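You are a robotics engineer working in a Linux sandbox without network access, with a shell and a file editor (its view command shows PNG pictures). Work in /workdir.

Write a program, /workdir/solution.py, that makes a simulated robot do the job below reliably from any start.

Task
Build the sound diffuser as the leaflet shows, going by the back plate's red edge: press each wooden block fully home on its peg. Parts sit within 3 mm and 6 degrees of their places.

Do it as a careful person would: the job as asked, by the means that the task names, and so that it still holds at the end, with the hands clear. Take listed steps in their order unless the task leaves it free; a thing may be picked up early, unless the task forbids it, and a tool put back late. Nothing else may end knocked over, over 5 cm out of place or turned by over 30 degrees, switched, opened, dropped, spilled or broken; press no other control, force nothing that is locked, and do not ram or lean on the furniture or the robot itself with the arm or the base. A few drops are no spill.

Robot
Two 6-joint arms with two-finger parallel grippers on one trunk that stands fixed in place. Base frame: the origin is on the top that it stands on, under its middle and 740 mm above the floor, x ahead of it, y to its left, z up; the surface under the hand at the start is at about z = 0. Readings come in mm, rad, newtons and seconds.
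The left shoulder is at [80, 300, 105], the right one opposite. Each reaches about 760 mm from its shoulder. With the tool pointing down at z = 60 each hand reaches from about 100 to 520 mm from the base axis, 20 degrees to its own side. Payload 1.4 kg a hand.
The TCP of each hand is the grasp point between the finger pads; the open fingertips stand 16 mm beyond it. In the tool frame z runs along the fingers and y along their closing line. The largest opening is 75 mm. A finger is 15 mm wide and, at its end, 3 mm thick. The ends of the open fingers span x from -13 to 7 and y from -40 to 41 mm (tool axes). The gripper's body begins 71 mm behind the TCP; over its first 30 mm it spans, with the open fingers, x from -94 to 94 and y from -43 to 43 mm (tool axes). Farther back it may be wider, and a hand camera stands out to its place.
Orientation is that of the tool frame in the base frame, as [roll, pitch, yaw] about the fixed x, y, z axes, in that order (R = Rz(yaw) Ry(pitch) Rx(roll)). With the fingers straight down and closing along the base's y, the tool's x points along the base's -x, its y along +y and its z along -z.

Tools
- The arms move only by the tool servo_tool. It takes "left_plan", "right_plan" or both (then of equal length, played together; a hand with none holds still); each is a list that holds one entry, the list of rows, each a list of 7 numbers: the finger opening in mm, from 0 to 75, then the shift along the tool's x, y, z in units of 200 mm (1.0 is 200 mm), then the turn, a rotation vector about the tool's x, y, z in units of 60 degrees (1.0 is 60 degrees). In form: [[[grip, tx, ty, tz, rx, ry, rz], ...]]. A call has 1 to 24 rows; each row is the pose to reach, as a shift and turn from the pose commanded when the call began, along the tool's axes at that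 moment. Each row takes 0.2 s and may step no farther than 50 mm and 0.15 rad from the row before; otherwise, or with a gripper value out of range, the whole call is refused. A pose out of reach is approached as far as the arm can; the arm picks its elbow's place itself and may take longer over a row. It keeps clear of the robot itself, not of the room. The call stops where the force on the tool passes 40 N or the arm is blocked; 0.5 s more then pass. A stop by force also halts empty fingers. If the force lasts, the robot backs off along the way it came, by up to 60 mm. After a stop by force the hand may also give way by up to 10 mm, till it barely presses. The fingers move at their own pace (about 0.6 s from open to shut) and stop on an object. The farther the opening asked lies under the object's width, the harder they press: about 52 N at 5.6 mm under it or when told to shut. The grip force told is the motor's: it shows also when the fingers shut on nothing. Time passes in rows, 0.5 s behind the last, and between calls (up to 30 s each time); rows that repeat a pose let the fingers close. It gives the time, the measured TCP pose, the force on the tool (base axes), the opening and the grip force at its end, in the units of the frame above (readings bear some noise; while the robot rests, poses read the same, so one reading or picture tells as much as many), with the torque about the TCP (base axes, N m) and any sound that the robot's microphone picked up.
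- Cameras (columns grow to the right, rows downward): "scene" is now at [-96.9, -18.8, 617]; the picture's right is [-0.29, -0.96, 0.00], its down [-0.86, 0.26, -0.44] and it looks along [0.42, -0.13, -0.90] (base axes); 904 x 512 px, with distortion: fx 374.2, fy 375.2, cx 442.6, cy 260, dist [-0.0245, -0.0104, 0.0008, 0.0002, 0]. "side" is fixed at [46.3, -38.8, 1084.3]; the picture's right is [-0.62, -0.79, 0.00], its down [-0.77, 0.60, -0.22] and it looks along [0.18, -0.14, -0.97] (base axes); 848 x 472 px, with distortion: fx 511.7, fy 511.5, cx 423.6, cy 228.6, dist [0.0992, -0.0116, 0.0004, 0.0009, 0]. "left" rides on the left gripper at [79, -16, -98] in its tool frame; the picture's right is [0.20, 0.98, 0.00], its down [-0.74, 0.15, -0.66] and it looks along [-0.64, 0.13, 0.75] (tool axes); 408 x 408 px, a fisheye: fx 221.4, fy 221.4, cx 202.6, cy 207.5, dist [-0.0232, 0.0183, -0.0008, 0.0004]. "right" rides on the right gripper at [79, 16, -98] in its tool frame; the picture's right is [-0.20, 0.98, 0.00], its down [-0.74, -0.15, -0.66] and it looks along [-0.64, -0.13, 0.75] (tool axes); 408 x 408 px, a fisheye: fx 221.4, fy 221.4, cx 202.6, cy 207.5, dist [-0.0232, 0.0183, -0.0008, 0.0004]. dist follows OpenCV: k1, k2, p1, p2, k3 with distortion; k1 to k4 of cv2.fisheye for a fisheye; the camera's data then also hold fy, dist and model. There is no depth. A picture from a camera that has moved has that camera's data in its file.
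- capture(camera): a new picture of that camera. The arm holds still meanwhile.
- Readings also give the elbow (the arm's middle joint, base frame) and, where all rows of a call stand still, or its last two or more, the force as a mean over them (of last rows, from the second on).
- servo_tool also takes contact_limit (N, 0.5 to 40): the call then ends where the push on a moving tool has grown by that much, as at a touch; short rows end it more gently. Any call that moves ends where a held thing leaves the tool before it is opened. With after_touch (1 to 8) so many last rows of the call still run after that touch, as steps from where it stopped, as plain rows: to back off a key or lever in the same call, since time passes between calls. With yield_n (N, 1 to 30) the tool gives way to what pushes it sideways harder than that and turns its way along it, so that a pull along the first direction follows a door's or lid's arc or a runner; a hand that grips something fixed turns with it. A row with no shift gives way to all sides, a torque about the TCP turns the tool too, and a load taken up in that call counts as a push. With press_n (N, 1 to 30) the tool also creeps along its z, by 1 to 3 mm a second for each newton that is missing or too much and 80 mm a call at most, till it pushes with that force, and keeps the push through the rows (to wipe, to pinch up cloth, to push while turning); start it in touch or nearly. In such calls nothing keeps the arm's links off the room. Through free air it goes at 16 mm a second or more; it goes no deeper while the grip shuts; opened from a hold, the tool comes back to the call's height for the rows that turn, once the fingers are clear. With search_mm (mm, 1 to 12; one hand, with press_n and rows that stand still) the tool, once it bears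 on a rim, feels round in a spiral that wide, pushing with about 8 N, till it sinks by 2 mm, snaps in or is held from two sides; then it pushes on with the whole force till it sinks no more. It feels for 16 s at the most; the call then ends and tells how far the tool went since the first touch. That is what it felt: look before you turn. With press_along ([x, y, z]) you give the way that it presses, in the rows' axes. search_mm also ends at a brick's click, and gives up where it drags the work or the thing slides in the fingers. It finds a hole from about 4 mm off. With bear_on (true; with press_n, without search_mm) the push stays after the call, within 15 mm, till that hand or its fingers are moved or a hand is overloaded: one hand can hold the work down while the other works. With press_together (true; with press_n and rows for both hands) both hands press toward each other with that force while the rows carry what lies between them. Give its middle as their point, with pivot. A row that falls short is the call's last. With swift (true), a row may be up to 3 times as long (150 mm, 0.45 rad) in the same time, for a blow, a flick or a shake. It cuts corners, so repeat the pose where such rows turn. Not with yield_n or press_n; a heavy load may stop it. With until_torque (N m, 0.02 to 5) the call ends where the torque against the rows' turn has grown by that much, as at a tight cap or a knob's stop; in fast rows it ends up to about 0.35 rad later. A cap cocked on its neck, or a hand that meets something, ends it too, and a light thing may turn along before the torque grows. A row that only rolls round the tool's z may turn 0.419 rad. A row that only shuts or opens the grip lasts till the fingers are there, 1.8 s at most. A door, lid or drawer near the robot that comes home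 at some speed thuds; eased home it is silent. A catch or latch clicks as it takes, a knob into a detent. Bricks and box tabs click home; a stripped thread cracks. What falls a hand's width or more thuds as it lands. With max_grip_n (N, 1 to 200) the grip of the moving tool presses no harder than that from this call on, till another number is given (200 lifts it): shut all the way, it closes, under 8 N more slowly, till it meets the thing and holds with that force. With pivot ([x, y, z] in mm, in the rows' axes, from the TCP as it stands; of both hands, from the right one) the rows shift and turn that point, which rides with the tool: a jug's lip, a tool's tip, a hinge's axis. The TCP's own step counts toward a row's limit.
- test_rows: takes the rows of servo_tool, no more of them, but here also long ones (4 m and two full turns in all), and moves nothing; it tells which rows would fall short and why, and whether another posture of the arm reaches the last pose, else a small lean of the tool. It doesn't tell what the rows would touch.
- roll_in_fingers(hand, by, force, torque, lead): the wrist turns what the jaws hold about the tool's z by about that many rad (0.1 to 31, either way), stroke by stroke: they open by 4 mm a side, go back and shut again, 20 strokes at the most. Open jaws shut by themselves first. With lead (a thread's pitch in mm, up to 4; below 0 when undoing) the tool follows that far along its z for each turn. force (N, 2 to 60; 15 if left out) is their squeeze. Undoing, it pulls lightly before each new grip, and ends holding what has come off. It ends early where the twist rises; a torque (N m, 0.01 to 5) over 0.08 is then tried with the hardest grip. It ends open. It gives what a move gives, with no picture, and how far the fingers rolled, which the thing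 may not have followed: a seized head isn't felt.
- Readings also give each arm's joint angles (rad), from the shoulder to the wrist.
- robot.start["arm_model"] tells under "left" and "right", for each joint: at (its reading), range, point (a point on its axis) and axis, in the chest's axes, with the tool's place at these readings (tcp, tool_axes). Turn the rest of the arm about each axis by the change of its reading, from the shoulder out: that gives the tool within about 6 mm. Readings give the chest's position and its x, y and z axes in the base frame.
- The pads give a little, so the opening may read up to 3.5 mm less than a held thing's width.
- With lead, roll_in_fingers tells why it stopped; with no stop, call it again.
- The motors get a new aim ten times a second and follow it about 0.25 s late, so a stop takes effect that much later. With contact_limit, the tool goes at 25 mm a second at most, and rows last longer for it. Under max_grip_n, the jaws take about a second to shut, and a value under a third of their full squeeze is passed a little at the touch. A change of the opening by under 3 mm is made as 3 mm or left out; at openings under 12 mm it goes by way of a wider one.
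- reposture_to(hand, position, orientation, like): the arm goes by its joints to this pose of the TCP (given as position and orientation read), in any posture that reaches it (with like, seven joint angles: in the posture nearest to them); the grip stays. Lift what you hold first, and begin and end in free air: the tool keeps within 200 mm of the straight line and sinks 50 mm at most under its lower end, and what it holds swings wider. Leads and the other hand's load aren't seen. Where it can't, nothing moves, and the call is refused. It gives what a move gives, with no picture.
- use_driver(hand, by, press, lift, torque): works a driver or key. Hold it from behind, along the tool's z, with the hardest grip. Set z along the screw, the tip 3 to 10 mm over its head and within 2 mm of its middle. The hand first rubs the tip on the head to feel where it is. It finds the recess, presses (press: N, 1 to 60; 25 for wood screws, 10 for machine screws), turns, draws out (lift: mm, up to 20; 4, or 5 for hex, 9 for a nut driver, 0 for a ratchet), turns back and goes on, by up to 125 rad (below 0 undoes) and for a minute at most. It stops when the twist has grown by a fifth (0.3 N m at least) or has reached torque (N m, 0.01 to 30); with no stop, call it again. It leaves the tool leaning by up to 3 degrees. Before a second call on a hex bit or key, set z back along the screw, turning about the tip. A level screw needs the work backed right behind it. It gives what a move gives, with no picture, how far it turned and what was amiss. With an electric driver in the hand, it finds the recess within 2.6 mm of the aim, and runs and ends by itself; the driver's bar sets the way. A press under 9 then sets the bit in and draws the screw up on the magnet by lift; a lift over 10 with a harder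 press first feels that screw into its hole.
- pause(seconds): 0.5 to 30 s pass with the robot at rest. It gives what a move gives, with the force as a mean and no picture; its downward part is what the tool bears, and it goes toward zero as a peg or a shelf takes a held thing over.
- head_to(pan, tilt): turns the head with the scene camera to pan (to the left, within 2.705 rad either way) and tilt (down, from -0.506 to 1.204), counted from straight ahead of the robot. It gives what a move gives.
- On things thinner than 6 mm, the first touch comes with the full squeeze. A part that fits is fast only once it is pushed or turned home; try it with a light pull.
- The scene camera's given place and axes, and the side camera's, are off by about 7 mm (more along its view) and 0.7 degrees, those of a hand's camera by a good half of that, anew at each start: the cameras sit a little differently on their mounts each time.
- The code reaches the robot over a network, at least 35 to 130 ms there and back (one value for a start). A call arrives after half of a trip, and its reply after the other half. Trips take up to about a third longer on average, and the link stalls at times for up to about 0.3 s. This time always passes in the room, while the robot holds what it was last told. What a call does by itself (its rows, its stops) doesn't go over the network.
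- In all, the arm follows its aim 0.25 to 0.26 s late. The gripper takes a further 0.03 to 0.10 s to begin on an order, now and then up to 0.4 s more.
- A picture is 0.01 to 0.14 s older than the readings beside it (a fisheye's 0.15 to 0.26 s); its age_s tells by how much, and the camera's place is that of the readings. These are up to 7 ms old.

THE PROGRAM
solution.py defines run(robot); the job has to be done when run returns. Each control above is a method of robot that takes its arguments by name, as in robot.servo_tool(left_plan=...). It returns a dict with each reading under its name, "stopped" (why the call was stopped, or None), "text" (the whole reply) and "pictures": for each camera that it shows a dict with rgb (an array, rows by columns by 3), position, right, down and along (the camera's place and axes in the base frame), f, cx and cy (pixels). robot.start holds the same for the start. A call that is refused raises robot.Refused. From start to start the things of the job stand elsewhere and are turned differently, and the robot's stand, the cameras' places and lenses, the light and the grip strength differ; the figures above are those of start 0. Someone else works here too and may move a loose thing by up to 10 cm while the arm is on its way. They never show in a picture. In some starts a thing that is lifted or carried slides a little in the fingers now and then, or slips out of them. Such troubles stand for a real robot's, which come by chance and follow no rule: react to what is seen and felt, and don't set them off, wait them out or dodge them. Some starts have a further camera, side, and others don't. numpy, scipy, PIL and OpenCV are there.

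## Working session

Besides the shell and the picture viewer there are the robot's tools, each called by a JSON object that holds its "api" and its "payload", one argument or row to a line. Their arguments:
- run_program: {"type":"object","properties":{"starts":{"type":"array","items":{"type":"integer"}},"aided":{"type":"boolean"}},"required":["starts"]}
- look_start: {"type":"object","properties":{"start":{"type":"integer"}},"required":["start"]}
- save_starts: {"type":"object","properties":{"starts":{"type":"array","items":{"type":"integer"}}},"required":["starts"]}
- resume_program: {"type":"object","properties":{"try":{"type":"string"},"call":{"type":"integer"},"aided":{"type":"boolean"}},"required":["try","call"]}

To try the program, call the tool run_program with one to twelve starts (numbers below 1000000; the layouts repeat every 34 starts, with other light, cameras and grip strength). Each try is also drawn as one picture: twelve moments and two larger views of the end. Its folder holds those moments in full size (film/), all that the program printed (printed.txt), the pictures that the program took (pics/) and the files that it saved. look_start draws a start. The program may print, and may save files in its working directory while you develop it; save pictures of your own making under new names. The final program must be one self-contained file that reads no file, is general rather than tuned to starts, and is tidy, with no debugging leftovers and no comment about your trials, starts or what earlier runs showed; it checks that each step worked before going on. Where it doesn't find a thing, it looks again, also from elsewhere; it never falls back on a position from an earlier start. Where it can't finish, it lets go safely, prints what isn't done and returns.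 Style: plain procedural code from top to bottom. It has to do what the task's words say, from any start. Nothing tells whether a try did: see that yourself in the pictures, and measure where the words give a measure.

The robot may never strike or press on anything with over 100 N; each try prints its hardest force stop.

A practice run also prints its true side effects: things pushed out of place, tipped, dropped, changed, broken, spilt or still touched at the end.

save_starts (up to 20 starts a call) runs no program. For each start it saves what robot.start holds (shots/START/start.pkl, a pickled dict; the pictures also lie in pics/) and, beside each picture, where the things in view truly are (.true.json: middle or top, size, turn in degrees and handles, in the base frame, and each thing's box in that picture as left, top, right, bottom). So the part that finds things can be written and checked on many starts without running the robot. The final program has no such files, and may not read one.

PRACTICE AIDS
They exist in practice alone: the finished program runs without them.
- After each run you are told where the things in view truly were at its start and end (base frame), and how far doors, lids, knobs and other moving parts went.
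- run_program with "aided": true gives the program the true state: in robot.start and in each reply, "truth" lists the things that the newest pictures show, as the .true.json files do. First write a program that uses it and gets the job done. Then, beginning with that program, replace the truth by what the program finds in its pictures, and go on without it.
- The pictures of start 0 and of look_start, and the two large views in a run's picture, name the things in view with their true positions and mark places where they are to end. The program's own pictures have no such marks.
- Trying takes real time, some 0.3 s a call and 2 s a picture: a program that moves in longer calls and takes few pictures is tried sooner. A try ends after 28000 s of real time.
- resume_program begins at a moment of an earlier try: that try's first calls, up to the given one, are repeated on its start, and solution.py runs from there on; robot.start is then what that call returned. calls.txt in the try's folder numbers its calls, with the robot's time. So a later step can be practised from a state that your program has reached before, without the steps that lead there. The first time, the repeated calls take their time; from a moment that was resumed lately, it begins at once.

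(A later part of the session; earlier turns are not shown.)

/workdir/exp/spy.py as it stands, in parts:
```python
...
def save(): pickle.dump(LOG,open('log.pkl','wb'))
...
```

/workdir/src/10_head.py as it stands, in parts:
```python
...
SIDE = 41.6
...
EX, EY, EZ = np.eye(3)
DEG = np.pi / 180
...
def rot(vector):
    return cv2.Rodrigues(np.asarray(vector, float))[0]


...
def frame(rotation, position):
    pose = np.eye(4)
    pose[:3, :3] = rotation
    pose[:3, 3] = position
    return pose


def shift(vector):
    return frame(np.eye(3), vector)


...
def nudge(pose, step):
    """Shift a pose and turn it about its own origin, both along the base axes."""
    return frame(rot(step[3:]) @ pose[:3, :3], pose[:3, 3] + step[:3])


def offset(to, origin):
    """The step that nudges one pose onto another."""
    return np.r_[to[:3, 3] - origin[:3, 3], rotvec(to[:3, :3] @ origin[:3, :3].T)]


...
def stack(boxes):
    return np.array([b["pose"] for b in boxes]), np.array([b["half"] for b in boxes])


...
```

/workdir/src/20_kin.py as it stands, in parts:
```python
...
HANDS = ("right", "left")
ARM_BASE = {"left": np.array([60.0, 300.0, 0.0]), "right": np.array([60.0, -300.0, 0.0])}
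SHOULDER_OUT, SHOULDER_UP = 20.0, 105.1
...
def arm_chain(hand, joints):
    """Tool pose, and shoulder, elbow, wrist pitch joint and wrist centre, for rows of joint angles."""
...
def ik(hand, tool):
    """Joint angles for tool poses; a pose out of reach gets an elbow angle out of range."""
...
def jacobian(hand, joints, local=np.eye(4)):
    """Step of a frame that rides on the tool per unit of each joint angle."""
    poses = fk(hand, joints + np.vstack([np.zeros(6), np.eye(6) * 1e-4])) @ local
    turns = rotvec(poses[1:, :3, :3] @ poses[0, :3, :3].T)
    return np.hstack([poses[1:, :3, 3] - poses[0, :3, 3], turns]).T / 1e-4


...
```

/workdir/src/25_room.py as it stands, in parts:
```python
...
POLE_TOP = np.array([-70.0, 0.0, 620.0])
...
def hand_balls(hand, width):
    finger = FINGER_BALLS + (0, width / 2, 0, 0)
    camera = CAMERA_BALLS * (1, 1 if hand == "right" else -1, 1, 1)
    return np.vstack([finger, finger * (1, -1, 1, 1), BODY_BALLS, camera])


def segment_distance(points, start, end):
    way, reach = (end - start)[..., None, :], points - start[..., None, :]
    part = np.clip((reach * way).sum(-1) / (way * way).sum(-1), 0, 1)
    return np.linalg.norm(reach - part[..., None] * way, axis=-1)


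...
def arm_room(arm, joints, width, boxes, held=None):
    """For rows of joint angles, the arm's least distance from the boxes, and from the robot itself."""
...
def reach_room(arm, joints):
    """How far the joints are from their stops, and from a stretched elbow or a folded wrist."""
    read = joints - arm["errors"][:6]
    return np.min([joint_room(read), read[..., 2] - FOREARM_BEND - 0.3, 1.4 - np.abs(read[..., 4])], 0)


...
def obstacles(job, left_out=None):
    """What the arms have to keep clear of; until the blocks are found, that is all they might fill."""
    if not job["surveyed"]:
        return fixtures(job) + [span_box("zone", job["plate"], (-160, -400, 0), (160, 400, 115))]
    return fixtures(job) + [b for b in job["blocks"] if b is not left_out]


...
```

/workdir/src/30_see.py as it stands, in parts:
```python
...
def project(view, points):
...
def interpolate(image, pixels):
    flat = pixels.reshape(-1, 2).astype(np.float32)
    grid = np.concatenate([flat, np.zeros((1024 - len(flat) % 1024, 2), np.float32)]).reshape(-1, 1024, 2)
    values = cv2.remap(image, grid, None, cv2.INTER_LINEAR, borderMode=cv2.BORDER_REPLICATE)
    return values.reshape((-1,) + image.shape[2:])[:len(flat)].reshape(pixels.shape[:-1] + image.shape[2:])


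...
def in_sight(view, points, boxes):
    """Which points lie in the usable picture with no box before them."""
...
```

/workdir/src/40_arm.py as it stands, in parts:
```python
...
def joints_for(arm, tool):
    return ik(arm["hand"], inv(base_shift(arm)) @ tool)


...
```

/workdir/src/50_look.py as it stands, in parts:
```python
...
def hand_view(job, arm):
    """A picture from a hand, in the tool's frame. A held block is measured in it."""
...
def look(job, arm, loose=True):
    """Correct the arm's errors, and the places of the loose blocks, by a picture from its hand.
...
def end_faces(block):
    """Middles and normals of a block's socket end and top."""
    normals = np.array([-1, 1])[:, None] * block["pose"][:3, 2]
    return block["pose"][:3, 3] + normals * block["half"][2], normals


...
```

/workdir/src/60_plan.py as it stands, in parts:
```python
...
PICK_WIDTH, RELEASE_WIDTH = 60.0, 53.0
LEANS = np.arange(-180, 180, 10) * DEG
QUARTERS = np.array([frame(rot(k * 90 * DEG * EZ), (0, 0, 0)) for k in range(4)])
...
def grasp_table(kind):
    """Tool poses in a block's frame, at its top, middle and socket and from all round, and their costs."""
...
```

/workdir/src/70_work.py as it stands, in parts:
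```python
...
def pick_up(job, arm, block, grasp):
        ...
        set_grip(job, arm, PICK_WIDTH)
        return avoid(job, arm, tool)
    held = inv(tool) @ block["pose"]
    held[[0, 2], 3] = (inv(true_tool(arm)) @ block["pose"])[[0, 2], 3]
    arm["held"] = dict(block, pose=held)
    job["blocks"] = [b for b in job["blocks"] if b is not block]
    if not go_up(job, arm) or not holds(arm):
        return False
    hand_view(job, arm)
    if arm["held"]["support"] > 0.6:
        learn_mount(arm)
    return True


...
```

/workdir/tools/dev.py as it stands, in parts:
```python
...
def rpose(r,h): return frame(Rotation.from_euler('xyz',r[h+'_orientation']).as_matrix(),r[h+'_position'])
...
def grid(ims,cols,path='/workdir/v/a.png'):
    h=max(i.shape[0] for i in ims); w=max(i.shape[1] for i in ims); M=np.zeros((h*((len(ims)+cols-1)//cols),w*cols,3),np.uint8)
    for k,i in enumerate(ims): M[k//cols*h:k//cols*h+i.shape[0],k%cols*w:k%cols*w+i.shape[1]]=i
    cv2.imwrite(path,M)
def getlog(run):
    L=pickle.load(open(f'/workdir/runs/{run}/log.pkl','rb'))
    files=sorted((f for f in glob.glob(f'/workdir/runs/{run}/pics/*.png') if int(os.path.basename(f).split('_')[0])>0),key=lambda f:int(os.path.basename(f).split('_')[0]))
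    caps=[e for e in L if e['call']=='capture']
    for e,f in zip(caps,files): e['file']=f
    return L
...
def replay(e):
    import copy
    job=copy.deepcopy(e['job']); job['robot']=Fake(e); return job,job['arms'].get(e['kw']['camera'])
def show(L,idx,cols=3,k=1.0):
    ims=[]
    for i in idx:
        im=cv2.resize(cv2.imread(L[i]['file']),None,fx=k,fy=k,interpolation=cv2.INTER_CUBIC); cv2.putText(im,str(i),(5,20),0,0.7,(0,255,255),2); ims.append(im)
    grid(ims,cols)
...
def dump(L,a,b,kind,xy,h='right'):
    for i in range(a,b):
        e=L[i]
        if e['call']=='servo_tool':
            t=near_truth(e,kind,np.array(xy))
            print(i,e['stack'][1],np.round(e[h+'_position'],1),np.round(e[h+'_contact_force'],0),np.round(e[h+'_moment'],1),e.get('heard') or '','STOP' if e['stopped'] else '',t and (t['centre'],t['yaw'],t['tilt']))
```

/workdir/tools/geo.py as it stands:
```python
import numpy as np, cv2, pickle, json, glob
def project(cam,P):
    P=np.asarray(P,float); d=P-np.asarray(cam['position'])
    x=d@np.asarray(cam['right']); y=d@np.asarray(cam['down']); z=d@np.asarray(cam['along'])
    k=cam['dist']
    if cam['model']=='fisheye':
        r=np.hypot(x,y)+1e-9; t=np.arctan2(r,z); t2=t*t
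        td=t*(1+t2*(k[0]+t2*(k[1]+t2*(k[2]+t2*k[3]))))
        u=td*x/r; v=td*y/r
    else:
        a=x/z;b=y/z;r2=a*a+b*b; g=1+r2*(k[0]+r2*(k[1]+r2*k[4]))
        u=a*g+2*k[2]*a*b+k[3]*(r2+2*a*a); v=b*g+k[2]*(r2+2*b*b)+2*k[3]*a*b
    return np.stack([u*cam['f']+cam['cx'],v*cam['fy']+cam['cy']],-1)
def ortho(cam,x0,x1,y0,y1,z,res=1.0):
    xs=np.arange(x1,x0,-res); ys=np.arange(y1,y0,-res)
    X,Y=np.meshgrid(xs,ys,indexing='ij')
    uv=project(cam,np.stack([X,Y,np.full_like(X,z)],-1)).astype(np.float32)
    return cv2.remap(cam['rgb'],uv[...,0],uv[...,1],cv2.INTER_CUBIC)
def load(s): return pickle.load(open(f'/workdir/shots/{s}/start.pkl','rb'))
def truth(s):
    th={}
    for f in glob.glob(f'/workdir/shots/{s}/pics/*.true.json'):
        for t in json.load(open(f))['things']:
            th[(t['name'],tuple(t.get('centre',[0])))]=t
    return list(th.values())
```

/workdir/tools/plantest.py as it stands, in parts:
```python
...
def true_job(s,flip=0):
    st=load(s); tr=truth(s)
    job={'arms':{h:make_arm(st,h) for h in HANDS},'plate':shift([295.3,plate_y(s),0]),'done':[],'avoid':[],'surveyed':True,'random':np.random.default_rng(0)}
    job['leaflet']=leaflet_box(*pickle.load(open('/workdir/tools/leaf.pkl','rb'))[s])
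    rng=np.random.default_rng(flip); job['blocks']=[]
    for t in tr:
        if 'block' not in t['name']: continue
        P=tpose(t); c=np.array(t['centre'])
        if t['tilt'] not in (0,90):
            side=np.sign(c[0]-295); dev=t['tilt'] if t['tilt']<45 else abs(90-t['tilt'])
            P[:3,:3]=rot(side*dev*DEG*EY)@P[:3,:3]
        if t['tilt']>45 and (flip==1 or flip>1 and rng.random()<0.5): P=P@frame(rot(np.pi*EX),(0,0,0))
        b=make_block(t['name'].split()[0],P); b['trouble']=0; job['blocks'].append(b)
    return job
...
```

```bash
cd /workdir && python3 - <<'P'
import sys; sys.path.insert(0,'tools')
from dev import *
L=getlog('012_start5'); dump(L,626,634,'brown',(318,-93))
show(L,[625,629,631])
for i in (629,631): print([(t['name'][:4],t['centre'],t['tilt']) for t in L[i]['truth'] if 'brown' in t['name']])
print(L[630]['right_joint angles'],L[630]['text'][-600:])
P
ls runs/012_start5/film | head -20
```

```text
626 follow [ 319.9 -103.7  204.2] [3. 4. 2.] [ 0.   0.1 -0. ]   ([318.0, -94.0, 158.0], -90.0, 1)
628 follow [ 319.2 -103.   207.2] [ 0.  0. -5.] [ 0.  -0.1 -0.1]   ([317.0, -92.0, 161.0], -90.0, 0)
630 follow [ 336.2 -103.5  190.1] [ 1. -1. 12.] [-0.3  0.4  0. ]   ([326.0, -95.0, 150.0], -90.0, 13)
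632 follow [ 335.2 -100.3  200. ] [-3. -2. -4.] [-0.  -0.1  0. ]   ([322.0, -90.0, 159.0], -89.0, 15)
633 follow [ 342.6 -101.7  183.3] [ 5. -2. 13.] [-0.3  0.3  0.1]   ([324.0, -93.0, 147.0], -91.0, 25)
[('brow', [363.0, -182.0, 80.0], 0), ('brow', [317.0, -92.0, 161.0], 0), ('brow', [278.0, -469.0, 33.0], 90), ('brow', [195.0, 169.0, 62.0], 0)]
[('brow', [363.0, -182.0, 80.0], 0), ('brow', [326.0, -95.0, 150.0], 13), ('brow', [278.0, -469.0, 33.0], 90), ('brow', [195.0, 169.0, 62.0], 0)]
[0.73, -0.023, 0.0, 1.635, 1.061, 1.95, 0.621]  1.751, 1.197, 1.543, 0.003]
left_elbow: [22.1, 286.0, 362.2]
right_position: [336.2, -103.5, 190.1]
right_orientation: [-3.135, 0.593, -3.122]
right_contact_force: [1.4, -0.8, 11.8]
right_mean force: [1.71, -0.05, 12.79]
right_moment: [-0.3, 0.38, 0.05]
right_width: 41.4
right_finger_force: 52.8
right_joint angles: [0.73, -0.023, 0.0, 1.635, 1.061, 1.95, 0.621]
right_elbow: [69.9, -291.1, 369.0]
right joints allow a turn about the tool's z of: [1.396, -2.793]
chest position: [0.0, -0.2, 104.9]
chest axes: [[1.0, 0.0, 0.0001], [0.0, 1.0, 0.0], [-0.0001, 0.0, 1.0]]
head pan, tilt: [-0.3, 1.052]
00_0s.png
01_50s.png
02_82s.png
03_135s.png
04_218s.png
05_341s.png
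06_473s.png
07_642s.png
08_781s.png
09_900s.png
10_1009s.png
11_1177s.png
```

View /workdir/v/a.png

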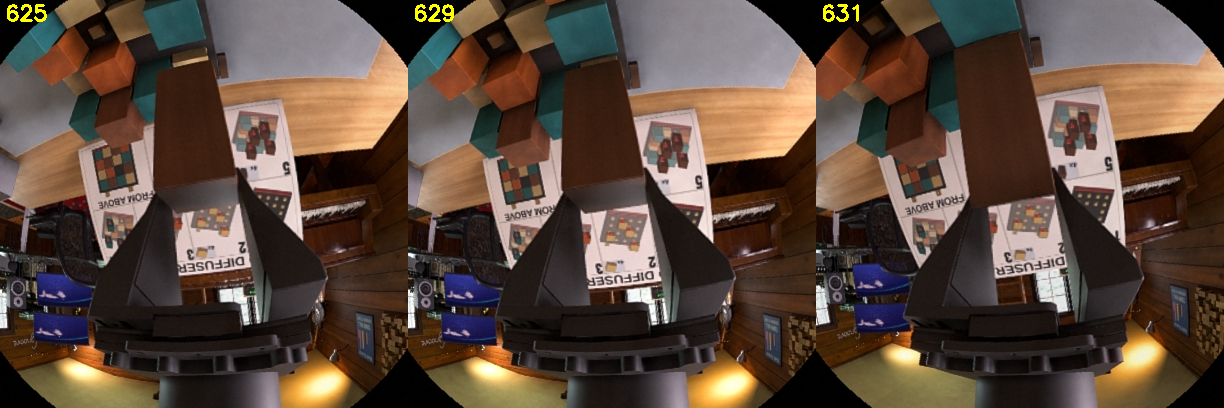

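```bash
cd /workdir && cat > tools/dyn.py <<'E'
import sys; sys.path.insert(0,'tools')
from dev import *
def collect(run):
    L=getlog(run); D=[]
    for i,e in enumerate(L[:-1]):
        if e['call']!='servo_tool' or e['stopped'] or e['job'] is None: continue
        h='right' if 'right_plan' in e['kw'] else 'left'; arm=e['job']['arms'][h]
        if 'out of reach' in e['text'] or 'bear_down' in e['stack'] or 'set_grip' in e['stack'][:2]: continue
        if e['stack'][1:4]==['follow','glide','press_home'] or 'put_down' in e['stack'][:4] and 'glide' in e['stack'][:3]: continue
        rows=np.array(e['kw'][h+'_plan'][0]); A=np.array([arm['aim']]+[arm['aim']@frame(rot(r[4:]*60*DEG),r[1:4]*200) for r in rows])
        a=ik(h,A); q0=ik(h,arm['read']); q1=ik(h,rpose(e,h))
        if np.abs(a[-1]-q1).max()>5*DEG or np.abs(a[0]-q0).max()>5*DEG or e[h+'_contact_force'][2]>6.5: continue
        tprev=max(x.get('t',0) for x in L[max(0,i-4):i])
        D.append(dict(run=run,i=i,h=h,a=a,q0=q0,q1=q1,dt=e['t']-tprev,n=len(rows),stack=e['stack'][1:4],held=arm['held'] is not None,prev=L[i-1]['call'],F=e[h+'_contact_force']))
    return D
if __name__=='__main__':
    D=sum((collect(r) for r in sys.argv[1:]),[]); pickle.dump(D,open('/tmp/dyn.pkl','wb')); print(len(D))
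E
OMP_NUM_THREADS=1 python3 tools/dyn.py 011_start0 012_start25 012_start3 012_start5 012_start22 012_start11 012_start1
cat > /tmp/f1.py <<'E'
import sys; sys.path.insert(0,'/workdir/tools')
from dev import *
D=pickle.load(open('/tmp/dyn.pkl','rb'))
# push at the end, against speed in the last moving row and number of rest rows
for j in range(6):
    out=[]
    for rest in (0,1,2,3):
        X=[]
        for d in D:
            v=np.diff(d['a'],axis=0); mv=np.nonzero(np.abs(v).max(1)>1e-5)[0]
            if not len(mv) or d['n']-1-mv[-1]!=rest or len(mv)<2: continue
            w=v[mv[-1],j]; 
            if abs(w)<0.3*DEG or np.sign(v[mv[-2],j])!=np.sign(w): continue
            X.append((abs(w)/DEG,np.sign(w)*(d['a'][-1,j]-d['q1'][j])/DEG))
        X=np.array(X)
        if len(X)>10:
            p=np.polyfit(X[:,0],X[:,1],1); out.append('rest%d n%3d %.2f%+.3fv sd %.2f'%(rest,len(X),p[1],p[0],np.std(X[:,1]-np.polyval(p,X[:,0]))))
    print(j+1,' | '.join(out))
print(np.percentile([d['dt']-0.2*d['n'] for d in D],[5,25,50,75,95]))
E
python3 /tmp/f1.py
```

```text
1901
1 rest0 n 99 0.52-0.002v sd 0.27 | rest1 n137 0.40-0.014v sd 0.28 | rest2 n 66 0.42-0.057v sd 0.20 | rest3 n382 0.41-0.031v sd 0.27
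2 rest0 n262 0.93-0.014v sd 0.48 | rest1 n129 0.74-0.018v sd 0.29 | rest2 n285 0.89+0.008v sd 0.36 | rest3 n378 0.72+0.015v sd 0.36
3 rest0 n349 0.78+0.098v sd 0.59 | rest1 n119 0.93-0.028v sd 0.37 | rest2 n511 0.63+0.055v sd 0.36 | rest3 n378 0.84+0.018v sd 0.46
4 rest0 n324 0.73+0.308v sd 0.42 | rest1 n107 0.76+0.138v sd 0.24 | rest2 n509 0.93-0.016v sd 0.33 | rest3 n314 0.76-0.017v sd 0.32
5 rest0 n 89 0.68+0.312v sd 0.52 | rest1 n 97 0.58+0.072v sd 0.23 | rest2 n120 0.63+0.234v sd 0.29 | rest3 n354 0.60+0.084v sd 0.32
6 rest0 n100 0.48+0.301v sd 0.29 | rest1 n121 0.50+0.100v sd 0.25 | rest2 n118 0.56+0.010v sd 0.19 | rest3 n390 0.54+0.011v sd 0.28
[0.5 0.6 0.7 0.8 2.7]
```

```bash
cd /workdir && cat > /tmp/f2.py <<'E'
import sys; sys.path.insert(0,'/workdir/tools')
from dev import *
from scipy.optimize import least_squares
D=[d for d in pickle.load(open('/tmp/dyn.pkl','rb')) if d['dt']-0.2*d['n']<3.5]
N=26
A=np.array([np.vstack([np.tile(d['a'][:1],(24-d['n'],1)),d['a']]) for d in D])/DEG   # right aligned
Q0=np.array([d['q0'] for d in D])/DEG; Q1=np.array([d['q1'] for d in D])/DEG
start=np.array([24-d['n'] for d in D])*0.2
keys=sorted({(d['run'],d['h']) for d in D}); K=np.array([keys.index((d['run'],d['h'])) for d in D])
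def sim(j,tau,f,g,T=0.27,dt=0.025):
    q=Q0[:,j].copy()
    for t in np.arange(0,4.8+T,dt):
        u=min((t+dt/2)/0.2,24-1e-9); k=int(u); a=A[:,k,j]+(A[:,k+1,j]-A[:,k,j])*(u-k)
        e=a+g-q; q=q+np.sign(e)*np.maximum(np.abs(e)-f,0)*(1-np.exp(-dt/tau))*(t>=start)
    return q
for j in range(6):
    def res(p): return sim(j,p[0],p[1:1+len(keys)][K],p[1+len(keys):][K])-Q1[:,j]
    r=least_squares(lambda p:np.r_[res(p),0.3*(p[1:1+len(keys)]-0.6),0.3*p[1+len(keys):]],np.r_[0.15,np.full(len(keys),0.6),np.zeros(len(keys))],loss='soft_l1',f_scale=0.2,max_nfev=12)
    e=res(r.x); R=[i for i,k in enumerate(keys) if k[1]=='right']
    print(j+1,'tau %.3f'%r.x[0],'f',r.x[1:1+len(keys)][R],'g',r.x[1+len(keys):][R],'rms %.2f mad %.2f'%(e.std(),1.48*np.median(np.abs(e))))
    np.save('/tmp/res%d.npy'%j,e)
pickle.dump(D,open('/tmp/dyn2.pkl','wb'))
E
OMP_NUM_THREADS=1 python3 /tmp/f2.py
```

```text
1 tau 0.098 f [0.29 0.35 0.31 0.43 0.36 0.38 0.35] g [ 0.04  0.03  0.02  0.04 -0.01 -0.02  0.05] rms 0.20 mad 0.15
2 tau 0.089 f [0.84 0.75 0.83 1.02 0.81 0.95 0.86] g [ 0.14  0.03  0.03  0.13 -0.06  0.03  0.16] rms 0.35 mad 0.31
3 tau 0.098 f [0.95 0.92 1.02 0.95 0.91 0.97 0.9 ] g [0.26 0.2  0.27 0.15 0.26 0.24 0.22] rms 0.41 mad 0.24
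4 tau 0.231 f [0.73 0.64 0.7  0.83 0.8  0.74 0.86] g [ 0.06 -0.03 -0.02  0.06 -0.02  0.13  0.13] rms 0.38 mad 0.28
5 tau 0.225 f [0.78 0.61 0.58 0.73 0.54 0.6  0.64] g [ 0.05 -0.03  0.01  0.08  0.01  0.04  0.06] rms 0.29 mad 0.19
6 tau 0.210 f [0.45 0.43 0.62 0.68 0.45 0.53 0.52] g [ 0.02  0.01 -0.01  0.03 -0.03 -0.03  0.07] rms 0.23 mad 0.18
```

```bash
cd /workdir && cat > /tmp/f3.py <<'E'
import sys; sys.path.insert(0,'/workdir/tools')
from dev import *
D=pickle.load(open('/tmp/dyn2.pkl','rb'))
logs={}
for d in D:
    q=d['q1']; h=d['h']
    d['J']=jacobian(h,q,shift((-44,0,-90)))[2]/100; d['Jt']=jacobian(h,q,shift((0,0,25)))[2]/100
for j in range(6):
    X=[];Y=[];R=[]
    for d in D:
        v=np.diff(d['a'][:,j]); mv=np.nonzero(np.abs(np.diff(d['a'],axis=0)).max(1)>1e-5)[0]
        if not len(mv) or d['n']-1-mv[-1]<2: continue
        dq=d['q1'][j]-d['q0'][j]
        if abs(dq)<0.3*DEG or np.sign(v[mv[-1]])!=np.sign(dq) or (np.sign(v[mv[-3:]])!=np.sign(dq)).any(): continue
        s=np.sign(dq); p=(d['a'][-1,j]-d['q1'][j])/DEG
        X.append([s,s*abs(d['J'][j]),1,d['J'][j],d['held']*d['Jt'][j],s*np.exp(-abs(dq)/DEG/2),s*abs(d['Jt'][j])*d['held']]); Y.append(p); R.append(d['run']+d['h'])
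    X=np.array(X);Y=np.array(Y);R=np.array(R)
    w=np.ones(len(Y))
    for _ in range(5):
        c=np.linalg.solve((X*w[:,None]).T@X+1e-3*np.eye(X.shape[1]),(X*w[:,None]).T@Y); e=Y-X@c; w=1/(1+(e/0.3)**2)
    print(j+1,len(Y),'fr, fr*|load|, bias, bias*load, held, short, fr*held',c,'rms %.2f mad %.2f'%(e.std(),1.48*np.median(np.abs(e))),'load',np.percentile(X[:,3],[5,50,95]))
    np.savez('/tmp/j%d.npz'%j,X=X,Y=Y,e=e,R=R)
import matplotlib
E
OMP_NUM_THREADS=1 python3 /tmp/f3.py 2>&1 | tail -8
```

```text
3 989 fr, fr*|load|, bias, bias*load, held, short, fr*held [ 0.63  0.12 -0.19  0.01  0.02 -0.15  0.  ] rms 0.39 mad 0.26 load [-3.25 -2.85 -2.21]
4 1071 fr, fr*|load|, bias, bias*load, held, short, fr*held [ 0.62  0.39 -0.02  0.01  0.44 -0.01 -0.02] rms 0.32 mad 0.24 load [-0.75 -0.38  0.17]
5 930 fr, fr*|load|, bias, bias*load, held, short, fr*held [ 0.54  0.66 -0.02  0.18  0.42  0.    0.09] rms 0.22 mad 0.16 load [-0.41 -0.07  0.41]
6 959 fr, fr*|load|, bias, bias*load, held, short, fr*held [ 0.57  2.09 -0.02  1.44  1.23 -0.03  1.72] rms 0.25 mad 0.22 load [-0. -0.  0.]
Traceback (most recent call last):
  File "/tmp/f3.py", line 23, in <module>
    import matplotlib
ModuleNotFoundError: No module named 'matplotlib'
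```

```bash
cd /workdir && cat > /tmp/f4.py <<'E'
import sys; sys.path.insert(0,'/workdir/tools')
from dev import *
D=pickle.load(open('/tmp/dyn2.pkl','rb'))
F0=np.array([[0.33,0.8,0.72,0.72,0.62,0.52],[0.38,0.95,1.2,0.8,0.66,0.54]])
for j in range(6):
  out=[]
  for gain in (0,0.1,0.25,0.5,0.8):
    E=[];st={}
    for d in D:
        v=np.diff(d['a'][:,j]); mv=np.nonzero(np.abs(np.diff(d['a'],axis=0)).max(1)>1e-5)[0]
        if not len(mv) or d['n']-1-mv[-1]<2: continue
        dq=d['q1'][j]-d['q0'][j]
        if abs(dq)<0.1*DEG or np.sign(v[mv[-1]])!=np.sign(dq) or (np.sign(v[mv[-3:]])!=np.sign(dq)).any(): continue
        s=np.sign(dq); p=s*(d['a'][-1,j]-d['q1'][j])/DEG; k=(d['run'],d['h'],s)
        f=st.setdefault(k,F0[int(s<0),j]); 
        if 'line_up' in d['stack']: E.append((p-f,s))
        st[k]=f+gain*np.clip(p-f,-0.6,0.6)
    E=np.array(E); out.append('%.2f'%np.sqrt((E[:,0]**2).mean()))
    if gain==0: out.append('(mean + %.2f - %.2f)'%(E[E[:,1]>0,0].mean(),E[E[:,1]<0,0].mean()))
  print(j+1,len(E),' '.join(out))
# small corrections: intended against achieved
for j in range(6):
    X=[]
    for d in D:
        if d['stack'][1]!='line_up': continue
        p0=(d['a'][0,j]-d['q0'][j])/DEG; p1=(d['a'][-1,j]-d['q1'][j])/DEG; dq=(d['q1'][j]-d['q0'][j])/DEG; da=(d['a'][-1,j]-d['a'][0,j])/DEG
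        if abs(da)>0.02: X.append((np.sign(da)*p0,np.sign(da)*p1,np.sign(da)*dq))
    X=np.array(X); stuck=X[:,2]<0.05; same=X[:,0]>0.2
    print(j+1,'n',len(X),'stuck %.2f push when stuck %.2f; moved push %.2f; same-dir change %.2f sd %.2f'%(stuck.mean(),X[stuck,1].mean(),X[~stuck,1].mean(),(X[:,1]-X[:,0])[same&~stuck].mean(),(X[:,1]-X[:,0])[same&~stuck].std()))
E
OMP_NUM_THREADS=1 python3 /tmp/f4.py 2>&1 | tail -12; grep -c "" /dev/null; python3 - <<'P'
import sys; sys.path.insert(0,'tools')
from dev import *
import re
for run in ('011_start0','012_start25','012_start3','012_start5','012_start22','012_start11','012_start1'):
    L=getlog(run)
    for i,e in enumerate(L):
        if e['call']=='servo_tool' and 'out of reach' in e['text']:
            print(run,i,e['stack'][1:4],re.search('out of reach[^\n]*',e['text']).group(0)[45:160])
P
```

```text
1 341 0.18 (mean + 0.01 - 0.03) 0.17 0.17 0.18 0.19
2 312 0.38 (mean + -0.12 - 0.09) 0.36 0.36 0.37 0.40
3 351 0.36 (mean + -0.10 - 0.04) 0.36 0.35 0.34 0.34
4 460 0.44 (mean + 0.12 - 0.22) 0.36 0.35 0.33 0.34
5 422 0.34 (mean + 0.02 - 0.09) 0.31 0.30 0.29 0.30
6 434 0.24 (mean + 0.01 - 0.07) 0.22 0.22 0.23 0.24
1 n 207 stuck 0.08 push when stuck 0.51; moved push 0.37; same-dir change -0.05 sd 0.12
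2 n 106 stuck 0.21 push when stuck 0.26; moved push 0.87; same-dir change -0.09 sd 0.22
3 n 78 stuck 0.10 push when stuck 0.15; moved push 0.83; same-dir change -0.15 sd 0.23
4 n 270 stuck 0.09 push when stuck 0.85; moved push 0.94; same-dir change -0.02 sd 0.26
5 n 250 stuck 0.04 push when stuck 0.90; moved push 0.70; same-dir change -0.05 sd 0.32
6 n 259 stuck 0.03 push when stuck 0.79; moved push 0.60; same-dir change -0.04 sd 0.21
0
012_start5 750 ['bear_down', 'press_home', 'carry_out'] n: row 7 (row 7: the arm would meet the robot's body; short by 28.0 mm and 0.122 rad)
012_start5 760 ['bear_down', 'tamp', 'press_home'] n: row 5 (row 5: the arm would meet the robot's body; short by 10.0 mm and 0.035 rad)
012_start5 761 ['bear_down', 'tamp', 'press_home'] n: row 1 (row 1: the arm would meet the robot's body; short by 17.0 mm and 0.07 rad)
012_start5 762 ['bear_down', 'tamp', 'press_home'] n: row 1 (row 1: the arm would meet the robot's body; short by 30.0 mm and 0.14 rad)
012_start5 763 ['bear_down', 'tamp', 'press_home'] n: row 1 (row 1: the arm would meet the robot's body; short by 26.0 mm and 0.122 rad)
012_start5 765 ['follow', 'glide', 'rise'] n: row 3 (row 3: joint 4 at its end (1 is at the shoulder); short by 33.0 mm and 0.14 rad)
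012_start22 151 ['set_grip', 'put_down', 'carry_out'] n: row 1 (row 1: the arm can't take that pose from this posture; short by 0.0 mm and 0.052 rad)
012_start11 159 ['follow', 'glide', 'pick_up'] n: row 3 (row 3: the arm would meet the robot's body; short by 10.0 mm and 0.0 rad)
```

```bash
cd /workdir && cat > tools/own.py <<'E'
import sys; sys.path.insert(0,'tools')
from dev import *
import re
np.set_printoptions(precision=0)
def parts(h,q,width):
    tool,(shoulder,elbow,pitch,wrist)=arm_chain(h,q); balls=hand_balls(h,width)
    hand=balls[:,:3]@tool[:,:3,:3].transpose(0,2,1)+tool[:,None,:3,3]; foot=ARM_BASE[h]
    girth=np.minimum(balls[:,3],10)+np.maximum(balls[:,3]-22,0)
    d=[(segment_distance(hand,a,b)-girth)-g for a,b,g in ((shoulder,elbow,52),(foot,foot+SHOULDER_UP*EZ,67),(0*EZ,100*EZ,55),(100*EZ,POLE_TOP,45))]
    return np.array([x.min(1) for x in d]).T, np.array([balls[x.argmin(1)] for x in d]).transpose(1,0,2)
if __name__=='__main__':
  for run in sys.argv[1:]:
    L=getlog(run); best=[]
    for i,e in enumerate(L):
        if e['call'] not in('servo_tool','test_rows') or e['job'] is None: continue
        h='right' if 'right_plan' in e['kw'] else 'left'; arm=e['job']['arms'][h]
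        rows=np.array(e['kw'][h+'_plan'][0]); A=np.array([arm['aim']]+[arm['aim']@frame(rot(r[4:]*60*DEG),r[1:4]*200) for r in rows])
        m=re.search(r"row (\d+): the arm would meet the robot's body; short by ([\d.]+) mm",e['text'])
        if m and 'bear_down' not in e['stack']:
            k=int(m.group(1)); step=offset(A[k],A[k-1]); back=float(m.group(2))/np.linalg.norm(step[:3])
            P=nudge(A[k],-step*min(back,1)); d,b=parts(h,ik(h,P)[None],rows[0,0])
            if (h,k,round(d.min())) not in best: best.append((h,k,round(d.min()))); print(run,i,h,'boundary',d[0],b[0][d[0].argmin()],'back %.2f'%back,'q',ik(h,P)/DEG,P[:3,3],'w',rows[0,0])
        elif not m and 'out of reach' not in e['text']:
            d,b=parts(h,ik(h,A[1:]),rows[0,0]); k=np.unravel_index(d.argmin(),d.shape)
            if d.min()<6: print(run,i,h,'   free',d[k[0]],b[k],e['stack'][1],'q',ik(h,A[1+k[0]])/DEG,'w',rows[0,0])
E
python3 tools/own.py 011_start0 012_start25 012_start3 012_start5 012_start22 012_start11 012_start1 | cut -c1-200 | head -40
```

```text
011_start0 94 right    free [  1.   3. 238. 246.] [ -2.  40. -37.  10.] follow q [ 14. -26. 134.  80.  -8. -54.] w 60.0
011_start0 95 right boundary [ -1.   3. 233. 243.] [ -5.  42. -56.  13.] back 0.75 q [ 15. -23. 142.  70.  -8. -54.] [ 172. -330.   56.] w 60.0
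011_start0 96 right    free [  3.   5. 251. 256.] [  1.  36. -20.   7.] follow q [  5. -30. 133.  82.  -2. -65.] w 60.0
011_start0 97 right boundary [ -2.   2. 244. 253.] [ -5.  42. -56.  13.] back 0.70 q [  5. -31. 142.  70.  -2. -65.] [ 173. -335.   61.] w 60.0
011_start0 99 right    free [  5.   7. 228. 238.] [ -2.  40. -37.  10.] pick_up q [ 23. -15. 139.  72. -16. -44.] w 60.0
011_start0 101 right    free [  4.   6. 227. 237.] [ -2.  40. -37.  10.] follow q [ 24. -15. 138.  74. -17. -43.] w 60.0
011_start0 103 right    free [  4.   6. 227. 237.] [ -5.  42. -56.  13.] follow q [ 24. -14. 142.  69. -17. -43.] w 60.0
012_start25 153 right    free [  2.   6. 235. 241.] [ -2. -40. -37.  10.] follow q [-16. -31. 135.  77.  -8.  67.] w 60.0
012_start25 154 right    free [  4.   9. 231. 241.] [ -5. -44. -74.  14.] pick_up q [-15. -27. 144.  64.  -9.  68.] w 60.0
012_start25 156 right    free [  4.   9. 236. 246.] [ -5. -42. -56.  13.] follow q [-16. -28. 142.  67.  -9.  67.] w 60.0
012_start25 265 right boundary [  2.   3. 304. 313.] [ 79.  16. -98.  22.] back 0.25 q [-65. -38. 140.  51.  -1.   7.] [ 136. -462.   85.] w 60.0
012_start25 267 right boundary [  4.   8. 315. 325.] [ 79.  16. -98.  22.] back 1.04 q [-65. -24. 140.  49.  -2.   6.] [ 133. -463.   49.] w 60.0
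012_start25 269 right boundary [  5.   8. 314. 324.] [ 79.  16. -98.  22.] back 0.78 q [-65. -24. 141.  47.  -0.   7.] [ 139. -460.   43.] w 60.0
012_start25 271 right boundary [  3.   4. 304. 313.] [ 79.  16. -98.  22.] back 0.24 q [-64. -38. 140.  51.  -2.   7.] [ 138. -462.   85.] w 60.0
012_start25 281 right boundary [  6.   9. 314. 324.] [ 79.  16. -98.  22.] back 0.89 q [-65. -24. 141.  48.  -1.   7.] [ 137. -461.   46.] w 60.0
012_start3 85 right    free [ -2.  14. 213. 223.] [ 79.  16. -98.  22.] follow q [ 18.  -1. 127.  85.  -4.   7.] w 60.0
012_start3 86 right boundary [ -7.  15. 217. 228.] [ 79.  16. -98.  22.] back 0.18 q [ 17.   4. 134.  70.  -4.   7.] [ 151. -278.   35.] w 60.0
012_start3 87 right    free [ -1.  12. 213. 223.] [ 79.  16. -98.  22.] follow q [ 17.  -1. 127.  85.  -2.   7.] w 60.0
012_start3 88 right    free [ -4.  14. 216. 225.] [ 79.  16. -98.  22.] pick_up q [ 17.   5. 135.  69.  -4.   9.] w 60.0
012_start3 90 right    free [ -4.  21. 219. 229.] [ 79.  16. -98.  22.] follow q [ 17.   1. 130.  77.  -4.   7.] w 60.0
012_start3 92 right    free [ -3.  20. 218. 228.] [ 79.  16. -98.  22.] follow q [ 17.   2. 132.  74.  -4.   8.] w 60.0
012_start3 93 right    free [  3.  22. 220. 228.] [ 79.  16. -98.  22.] follow q [ 17.   5. 132.  69.  -4.   9.] w 60.0
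012_start3 94 right    free [ -3.  15. 217. 225.] [ 79.  16. -98.  22.] follow q [ 17.   3. 134.  69.  -4.   9.] w 60.0
012_start3 95 right    free [ -3.  15. 217. 225.] [ 79.  16. -98.  22.] set_grip q [ 17.   3. 134.  69.  -4.   9.] w 0.0
012_start3 96 right    free [  1.  23. 223. 227.] [ 79.  16. -98.  22.] follow q [ 17.   0. 130.  75.  -4.   9.] w 0.0
012_start3 488 right    free [  3.  -1. 180. 188.] [ 79.  16. -98.  22.] bear_down q [ 28. -33. 143.  64. -12.  27.] w 0.0
012_start3 679 right boundary [ 41.  43. 353. 363.] [-24. -44. -74.  14.] back 0.38 q [-88.   5. 139.  72.  40.  50.] [ 197. -406.   77.] w 60.0
012_start5 94 right    free [ -2.  -0. 215. 222.] [  1.  36. -20.   7.] follow q [ 25. -24. 133.  82.  -8. -49.] w 60.0
012_start5 95 right boundary [ -1.   2. 210. 220.] [ -2.  40. -37.  10.] back 0.82 q [ 25. -21. 140.  71.  -8. -49.] [ 173. -309.   60.] w 60.0
012_start5 96 right    free [  1.   5. 231. 233.] [ 4. 33.  5.  4.] follow q [ 15. -31. 130.  83.   1. -59.] w 60.0
012_start5 97 right boundary [ -5.  -1. 225. 231.] [ -2.  40. -37.  10.] back 0.35 q [ 15. -30. 136.  77.   1. -59.] [ 169. -307.   83.] w 60.0
012_start5 98 right    free [  3.   5. 210. 219.] [  1.  36. -20.   7.] follow q [ 30. -15. 132.  84. -14. -42.] w 60.0
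012_start5 99 right    free [  4.   7. 205. 215.] [ -2.  40. -37.  10.] pick_up q [ 31. -13. 137.  74. -14. -41.] w 60.0
012_start5 101 right    free [  3.   7. 202. 212.] [ -2.  40. -37.  10.] follow q [ 32. -13. 136.  75. -12. -40.] w 60.0
012_start5 103 right    free [  3.   7. 202. 212.] [ -2.  40. -37.  10.] follow q [ 32. -12. 138.  73. -12. -40.] w 60.0
012_start5 610 right    free [  6.  28. 265. 260.] [ 79.  16. -98.  22.] follow q [-57. -45. 125.  78.  37. -24.] w 60.0
012_start5 749 right    free [  1.  -3. 176. 185.] [ 79.  16. -98.  22.] bear_down q [ 37. -21. 144.  68. -11.  29.] w 0.0
012_start5 751 right    free [-22. -31. 184. 188.] [ 5. -2. 14.  2.] bear_down q [ 36. -21. 144.  77.  -9.  29.] w 0.0
012_start5 764 right    free [-54. -73. 206. 206.] [ -5.  12. -56.  13.] bear_down q [ 45. -35. 153.  90. -13.  30.] w 0.0
012_start22 134 right    free [  4.  29. 210. 223.] [ 79.  16. -98.  22.] pick_up q [ 19.   9. 130.  69.   2.   2.] w 60.0
```

```bash
cd /workdir && cat > tools/why.py <<'E'
import sys; sys.path.insert(0,'tools')
from dev import *
np.set_printoptions(precision=1)
def why(job,block,n=6):
    boxes=obstacles(job,block); g,oc=grasp_table(block['kind'])
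    for h in HANDS:
        arm=job['arms'][h]; rows=[]
        for k in range(4):
            T=block['pose']@QUARTERS[k]@g; ok=np.isfinite(oc)&(T[:,2,2]<-0.3)&(np.abs(T[:,2,1])<0.45)
            if not ok.any(): continue
            q=joints_for(arm,T[ok]); sl=reach_room(arm,q); sl2=reach_room(arm,joints_for(arm,shift(40*EZ)@T[ok])); room,own=arm_room(arm,q,PICK_WIDTH,boxes)
            for a,b,c,d,e,i in zip(sl,sl2,room,own,q,np.nonzero(ok)[0]): rows.append((min((a-0.07)*100,(b-0.05)*100,c-0.5,d),k,i//36,LEANS[i%36]/DEG,a,b,c,d,e/DEG))
        for r in sorted(rows,key=lambda r:-r[0])[:n]: print(h,'k%d pos%d lean%4.0f slack %.2f %.2f room %.1f own %.1f'%r[1:8],r[8])
if __name__=='__main__':
    L=getlog(sys.argv[1]); job=L[int(sys.argv[2])]['job']; xy=np.array([float(x) for x in sys.argv[3:5]])
    b=min(job['blocks'],key=lambda b:np.linalg.norm(b['pose'][:2,3]-xy)); print(b['kind'],b['pose'].round(2).tolist(),job['arms']['right']['errors'][[24,25]],job['arms']['right']['errors'][:6]/DEG); why(job,b)
E
python3 tools/why.py 012_start11 680 160 -320; python3 tools/why.py 012_start1 493 160 -407 | head -5;  python3 tools/why.py 012_start25 302 130 -495 | head -5; python3 - <<'P'
import sys; sys.path.insert(0,'tools')
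from dev import *
L=getlog('012_start11'); print([i for i in range(660,681) if L[i]['call']=='capture']); print([t for t in L[679]['truth'] if 'teal' in t['name'] and t['centre'][0]<170])
P
```

```text
teal [[0.33, 0.89, 0.31, 159.41], [-0.01, 0.32, -0.95, -322.22], [-0.94, 0.31, 0.11, 31.4], [0.0, 0.0, 0.0, 1.0]] [ 2.3 -0.1] [ 0.5 -0.3 -0.4 -1.6 -2.3 -0.3]
right k0 pos1 lean  70 slack 0.39 0.20 room 5.6 own -3.1 [-55.9 -22.6 147.9  63.9  20.3  10.4]
right k0 pos0 lean  90 slack 0.40 0.31 room 4.7 own -3.4 [-55.2 -42.2 151.4  59.4  15.4  17.5]
right k0 pos1 lean  60 slack 0.37 0.17 room -2.7 own -4.1 [-56.4  -9.5 143.9  65.5  21.6   6.1]
right k0 pos0 lean  80 slack 0.45 0.27 room -9.2 own -1.5 [-57.6 -28.4 147.3  60.6  18.2  12. ]
right k0 pos1 lean  80 slack 0.40 0.23 room 13.5 own -15.1 [-54.1 -36.6 151.4  63.4  18.2  15.7]
right k0 pos0 lean 100 slack 0.34 0.34 room 15.9 own -16.5 [-49.6 -56.7 155.   59.5  10.2  25.1]
left k0 pos1 lean 130 slack 0.31 0.13 room 12.3 own -1.2 [-89.   58.8  47.7  29.9  25.9  -0.7]
left k0 pos2 lean 130 slack 0.58 0.47 room 9.3 own -2.2 [-89.9  50.6  63.6  22.5  26.5  -1.4]
left k0 pos1 lean 140 slack 0.71 0.63 room -3.0 own 0.7 [-89.3  49.9  71.    4.5  25.8   4. ]
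left k0 pos2 lean 140 slack 0.72 0.72 room -6.0 own -4.5 [-90.2  44.2  82.   -0.5  26.6   3.4]
left k0 pos1 lean 150 slack 0.74 0.74 room -24.7 own -1.6 [-89.3  46.6  85.6 -17.7  24.7   8.7]
left k0 pos2 lean 150 slack 0.72 0.72 room -27.7 own -9.3 [-90.3  42.   94.9 -22.3  25.6   8.2]
teal [[0.93, 0.19, -0.32, 156.61], [-0.2, 0.98, 0.01, -394.39], [0.32, 0.06, 0.95, 43.41], [0.0, 0.0, 0.0, 1.0]] [17.8 -3. ] [ 0.5 -0.3  0.6  0.7 -0.2 -1. ]
right k0 pos0 lean -10 slack 0.32 0.16 room 41.1 own 9.1 [-50.9 -32.7 137.7  70.6   8.1 -39.2]
right k0 pos1 lean -40 slack 0.30 0.13 room 17.0 own 10.4 [-33.7  -0.8 130.6  71.3  -5.1 -22.2]
right k0 pos0 lean -20 slack 0.29 0.12 room 41.5 own 10.1 [-43.7 -23.8 134.5  72.3   2.1 -32.7]
right k3 pos0 lean -10 slack 0.29 0.12 room 21.1 own 10.5 [-89.1 -20.  137.5  72.2  20.8   9.2]
orange [[-0.0, -0.94, -0.34, 133.12], [0.0, -0.34, 0.94, -494.83], [-1.0, 0.0, 0.0, 20.65], [0.0, 0.0, 0.0, 1.0]] [-12.5   0.7] [ 0.1 -0.7  0.8 -4.3 -0.7 -1.8]
right k2 pos0 lean -60 slack 0.39 0.54 room 5.2 own 5.4 [-64.6 -34.9 153.3  31.8  -2.8   4.9]
right k2 pos0 lean -70 slack 0.53 0.61 room 5.0 own 12.4 [-65.6 -23.3 145.2  38.2  -1.6   4.4]
right k2 pos1 lean -60 slack 0.43 0.57 room 0.8 own 19.5 [-65.1 -30.2 151.3  29.   -2.6   4.4]
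right k2 pos1 lean -50 slack 0.28 0.43 room 0.4 own 12.7 [-64.  -41.9 159.9  22.2  -4.    4.8]
[662, 666, 669, 672, 674, 677, 679]
[{'name': 'teal diffuser block', 'centre': [149.0, -320.0, 30.0], 'size': [42.0, 42.0, 75.0], 'yaw': -180.0, 'tilt': 84, 'foot_top_z': [0.0, 61.0]}]
```

View /workdir/runs/012_start11/film/11_1033s.png

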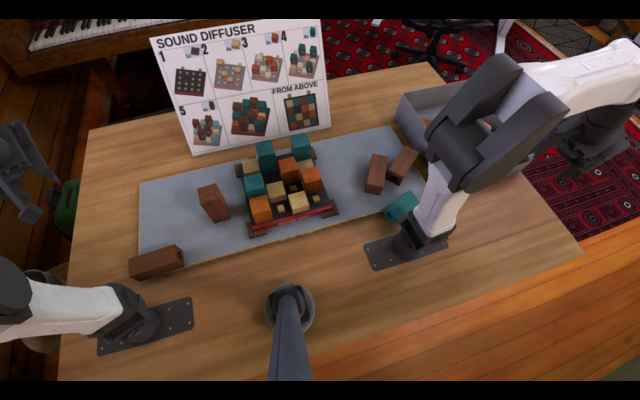

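```bash
cd /workdir && cat > tools/sock.py <<'E'
import sys; sys.path.insert(0,'tools')
import dev
from dev import *
OUT=[]; CUR={}
_ns=dev.note_socket
def spy(view,block,others):
    g=np.linspace(-21,21,43); X,Y=np.meshgrid(g,g)
    for sign,middle,normal in zip((1,-1),*end_faces(block)):
        way=view['pose'][:3,3]-middle; size=(way@normal)/(way@way)*view['focal'][0]*SIDE
        if size<7: continue
        P=middle+np.stack([X,Y,0*X],-1)@block['pose'][:3,:3].T
        seen=in_sight(view,P.reshape(-1,3),others).reshape(43,43)
        if not seen[17:26,17:26].all(): continue
        OUT.append(dict(CUR,kind=block['kind'],sign=sign,size=size,seen=seen,rgb=interpolate(view['rgb'],project(view,P)).astype(np.uint8),held=not len(others),up=block['pose'][2,2],sock=block['socket'],sup=block.get('support',1),slant=(way@normal)/np.linalg.norm(way)))
    _ns(view,block,others)
dev.note_socket=spy
for run in sys.argv[2:]:
    L=getlog(run)
    for i,e in enumerate(L):
        if e['call']=='capture' and 'hand_view' in e['stack'] and e['job']['surveyed'] and ('line_up' not in e['stack'] or i%5==0):
            job,arm=replay(e); CUR.update(run=run,i=i)
            dev.look(job,arm,'press_home' not in e['stack']) if 'look' in e['stack'] else dev.hand_view(job,arm)
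pickle.dump(OUT,open(sys.argv[1],'wb')); print(len(OUT))
E
(OMP_NUM_THREADS=1 python3 tools/sock.py /tmp/s1.pkl 011_start0 012_start25 012_start3 012_start1 & OMP_NUM_THREADS=1 python3 tools/sock.py /tmp/s2.pkl 012_start5 012_start22 012_start11; wait)
cat > /tmp/s3.py <<'E'
import sys; sys.path.insert(0,'/workdir/tools')
from dev import *
O=pickle.load(open('/tmp/s1.pkl','rb'))+pickle.load(open('/tmp/s2.pkl','rb'))
def sheet(S,cols=26):
    ims=[]
    for o in S:
        im=(o['rgb'][...,::-1]*(0.5+0.5*o['seen'][...,None])).astype(float); im=np.clip(im*min(3,150/np.percentile(im.max(-1),80)),0,255).astype(np.uint8)
        ims.append(cv2.copyMakeBorder(im,1,1,1,1,0))
    grid(ims,cols)
if __name__=='__main__':
    r=np.random.default_rng(0)
    S=[o for o in O if o['sign']==1 and not o['held']]; H=[o for o in O if o['held'] and o['sign']==-1]; H2=[o for o in O if o['held'] and o['sign']==1]; T=[o for o in O if o['sign']==-1 and not o['held']]
    print(len(S),len(H),len(H2),len(T))
    pick=lambda X,n: sorted([X[i] for i in r.choice(len(X),n,replace=len(X)<n)],key=lambda o:o['size'])
    sheet(pick(S,104)+pick(H2,26)+pick(H,78)+pick(T,78))
E
python3 /tmp/s3.py
```

```text
564
610
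112 390 71 601
```

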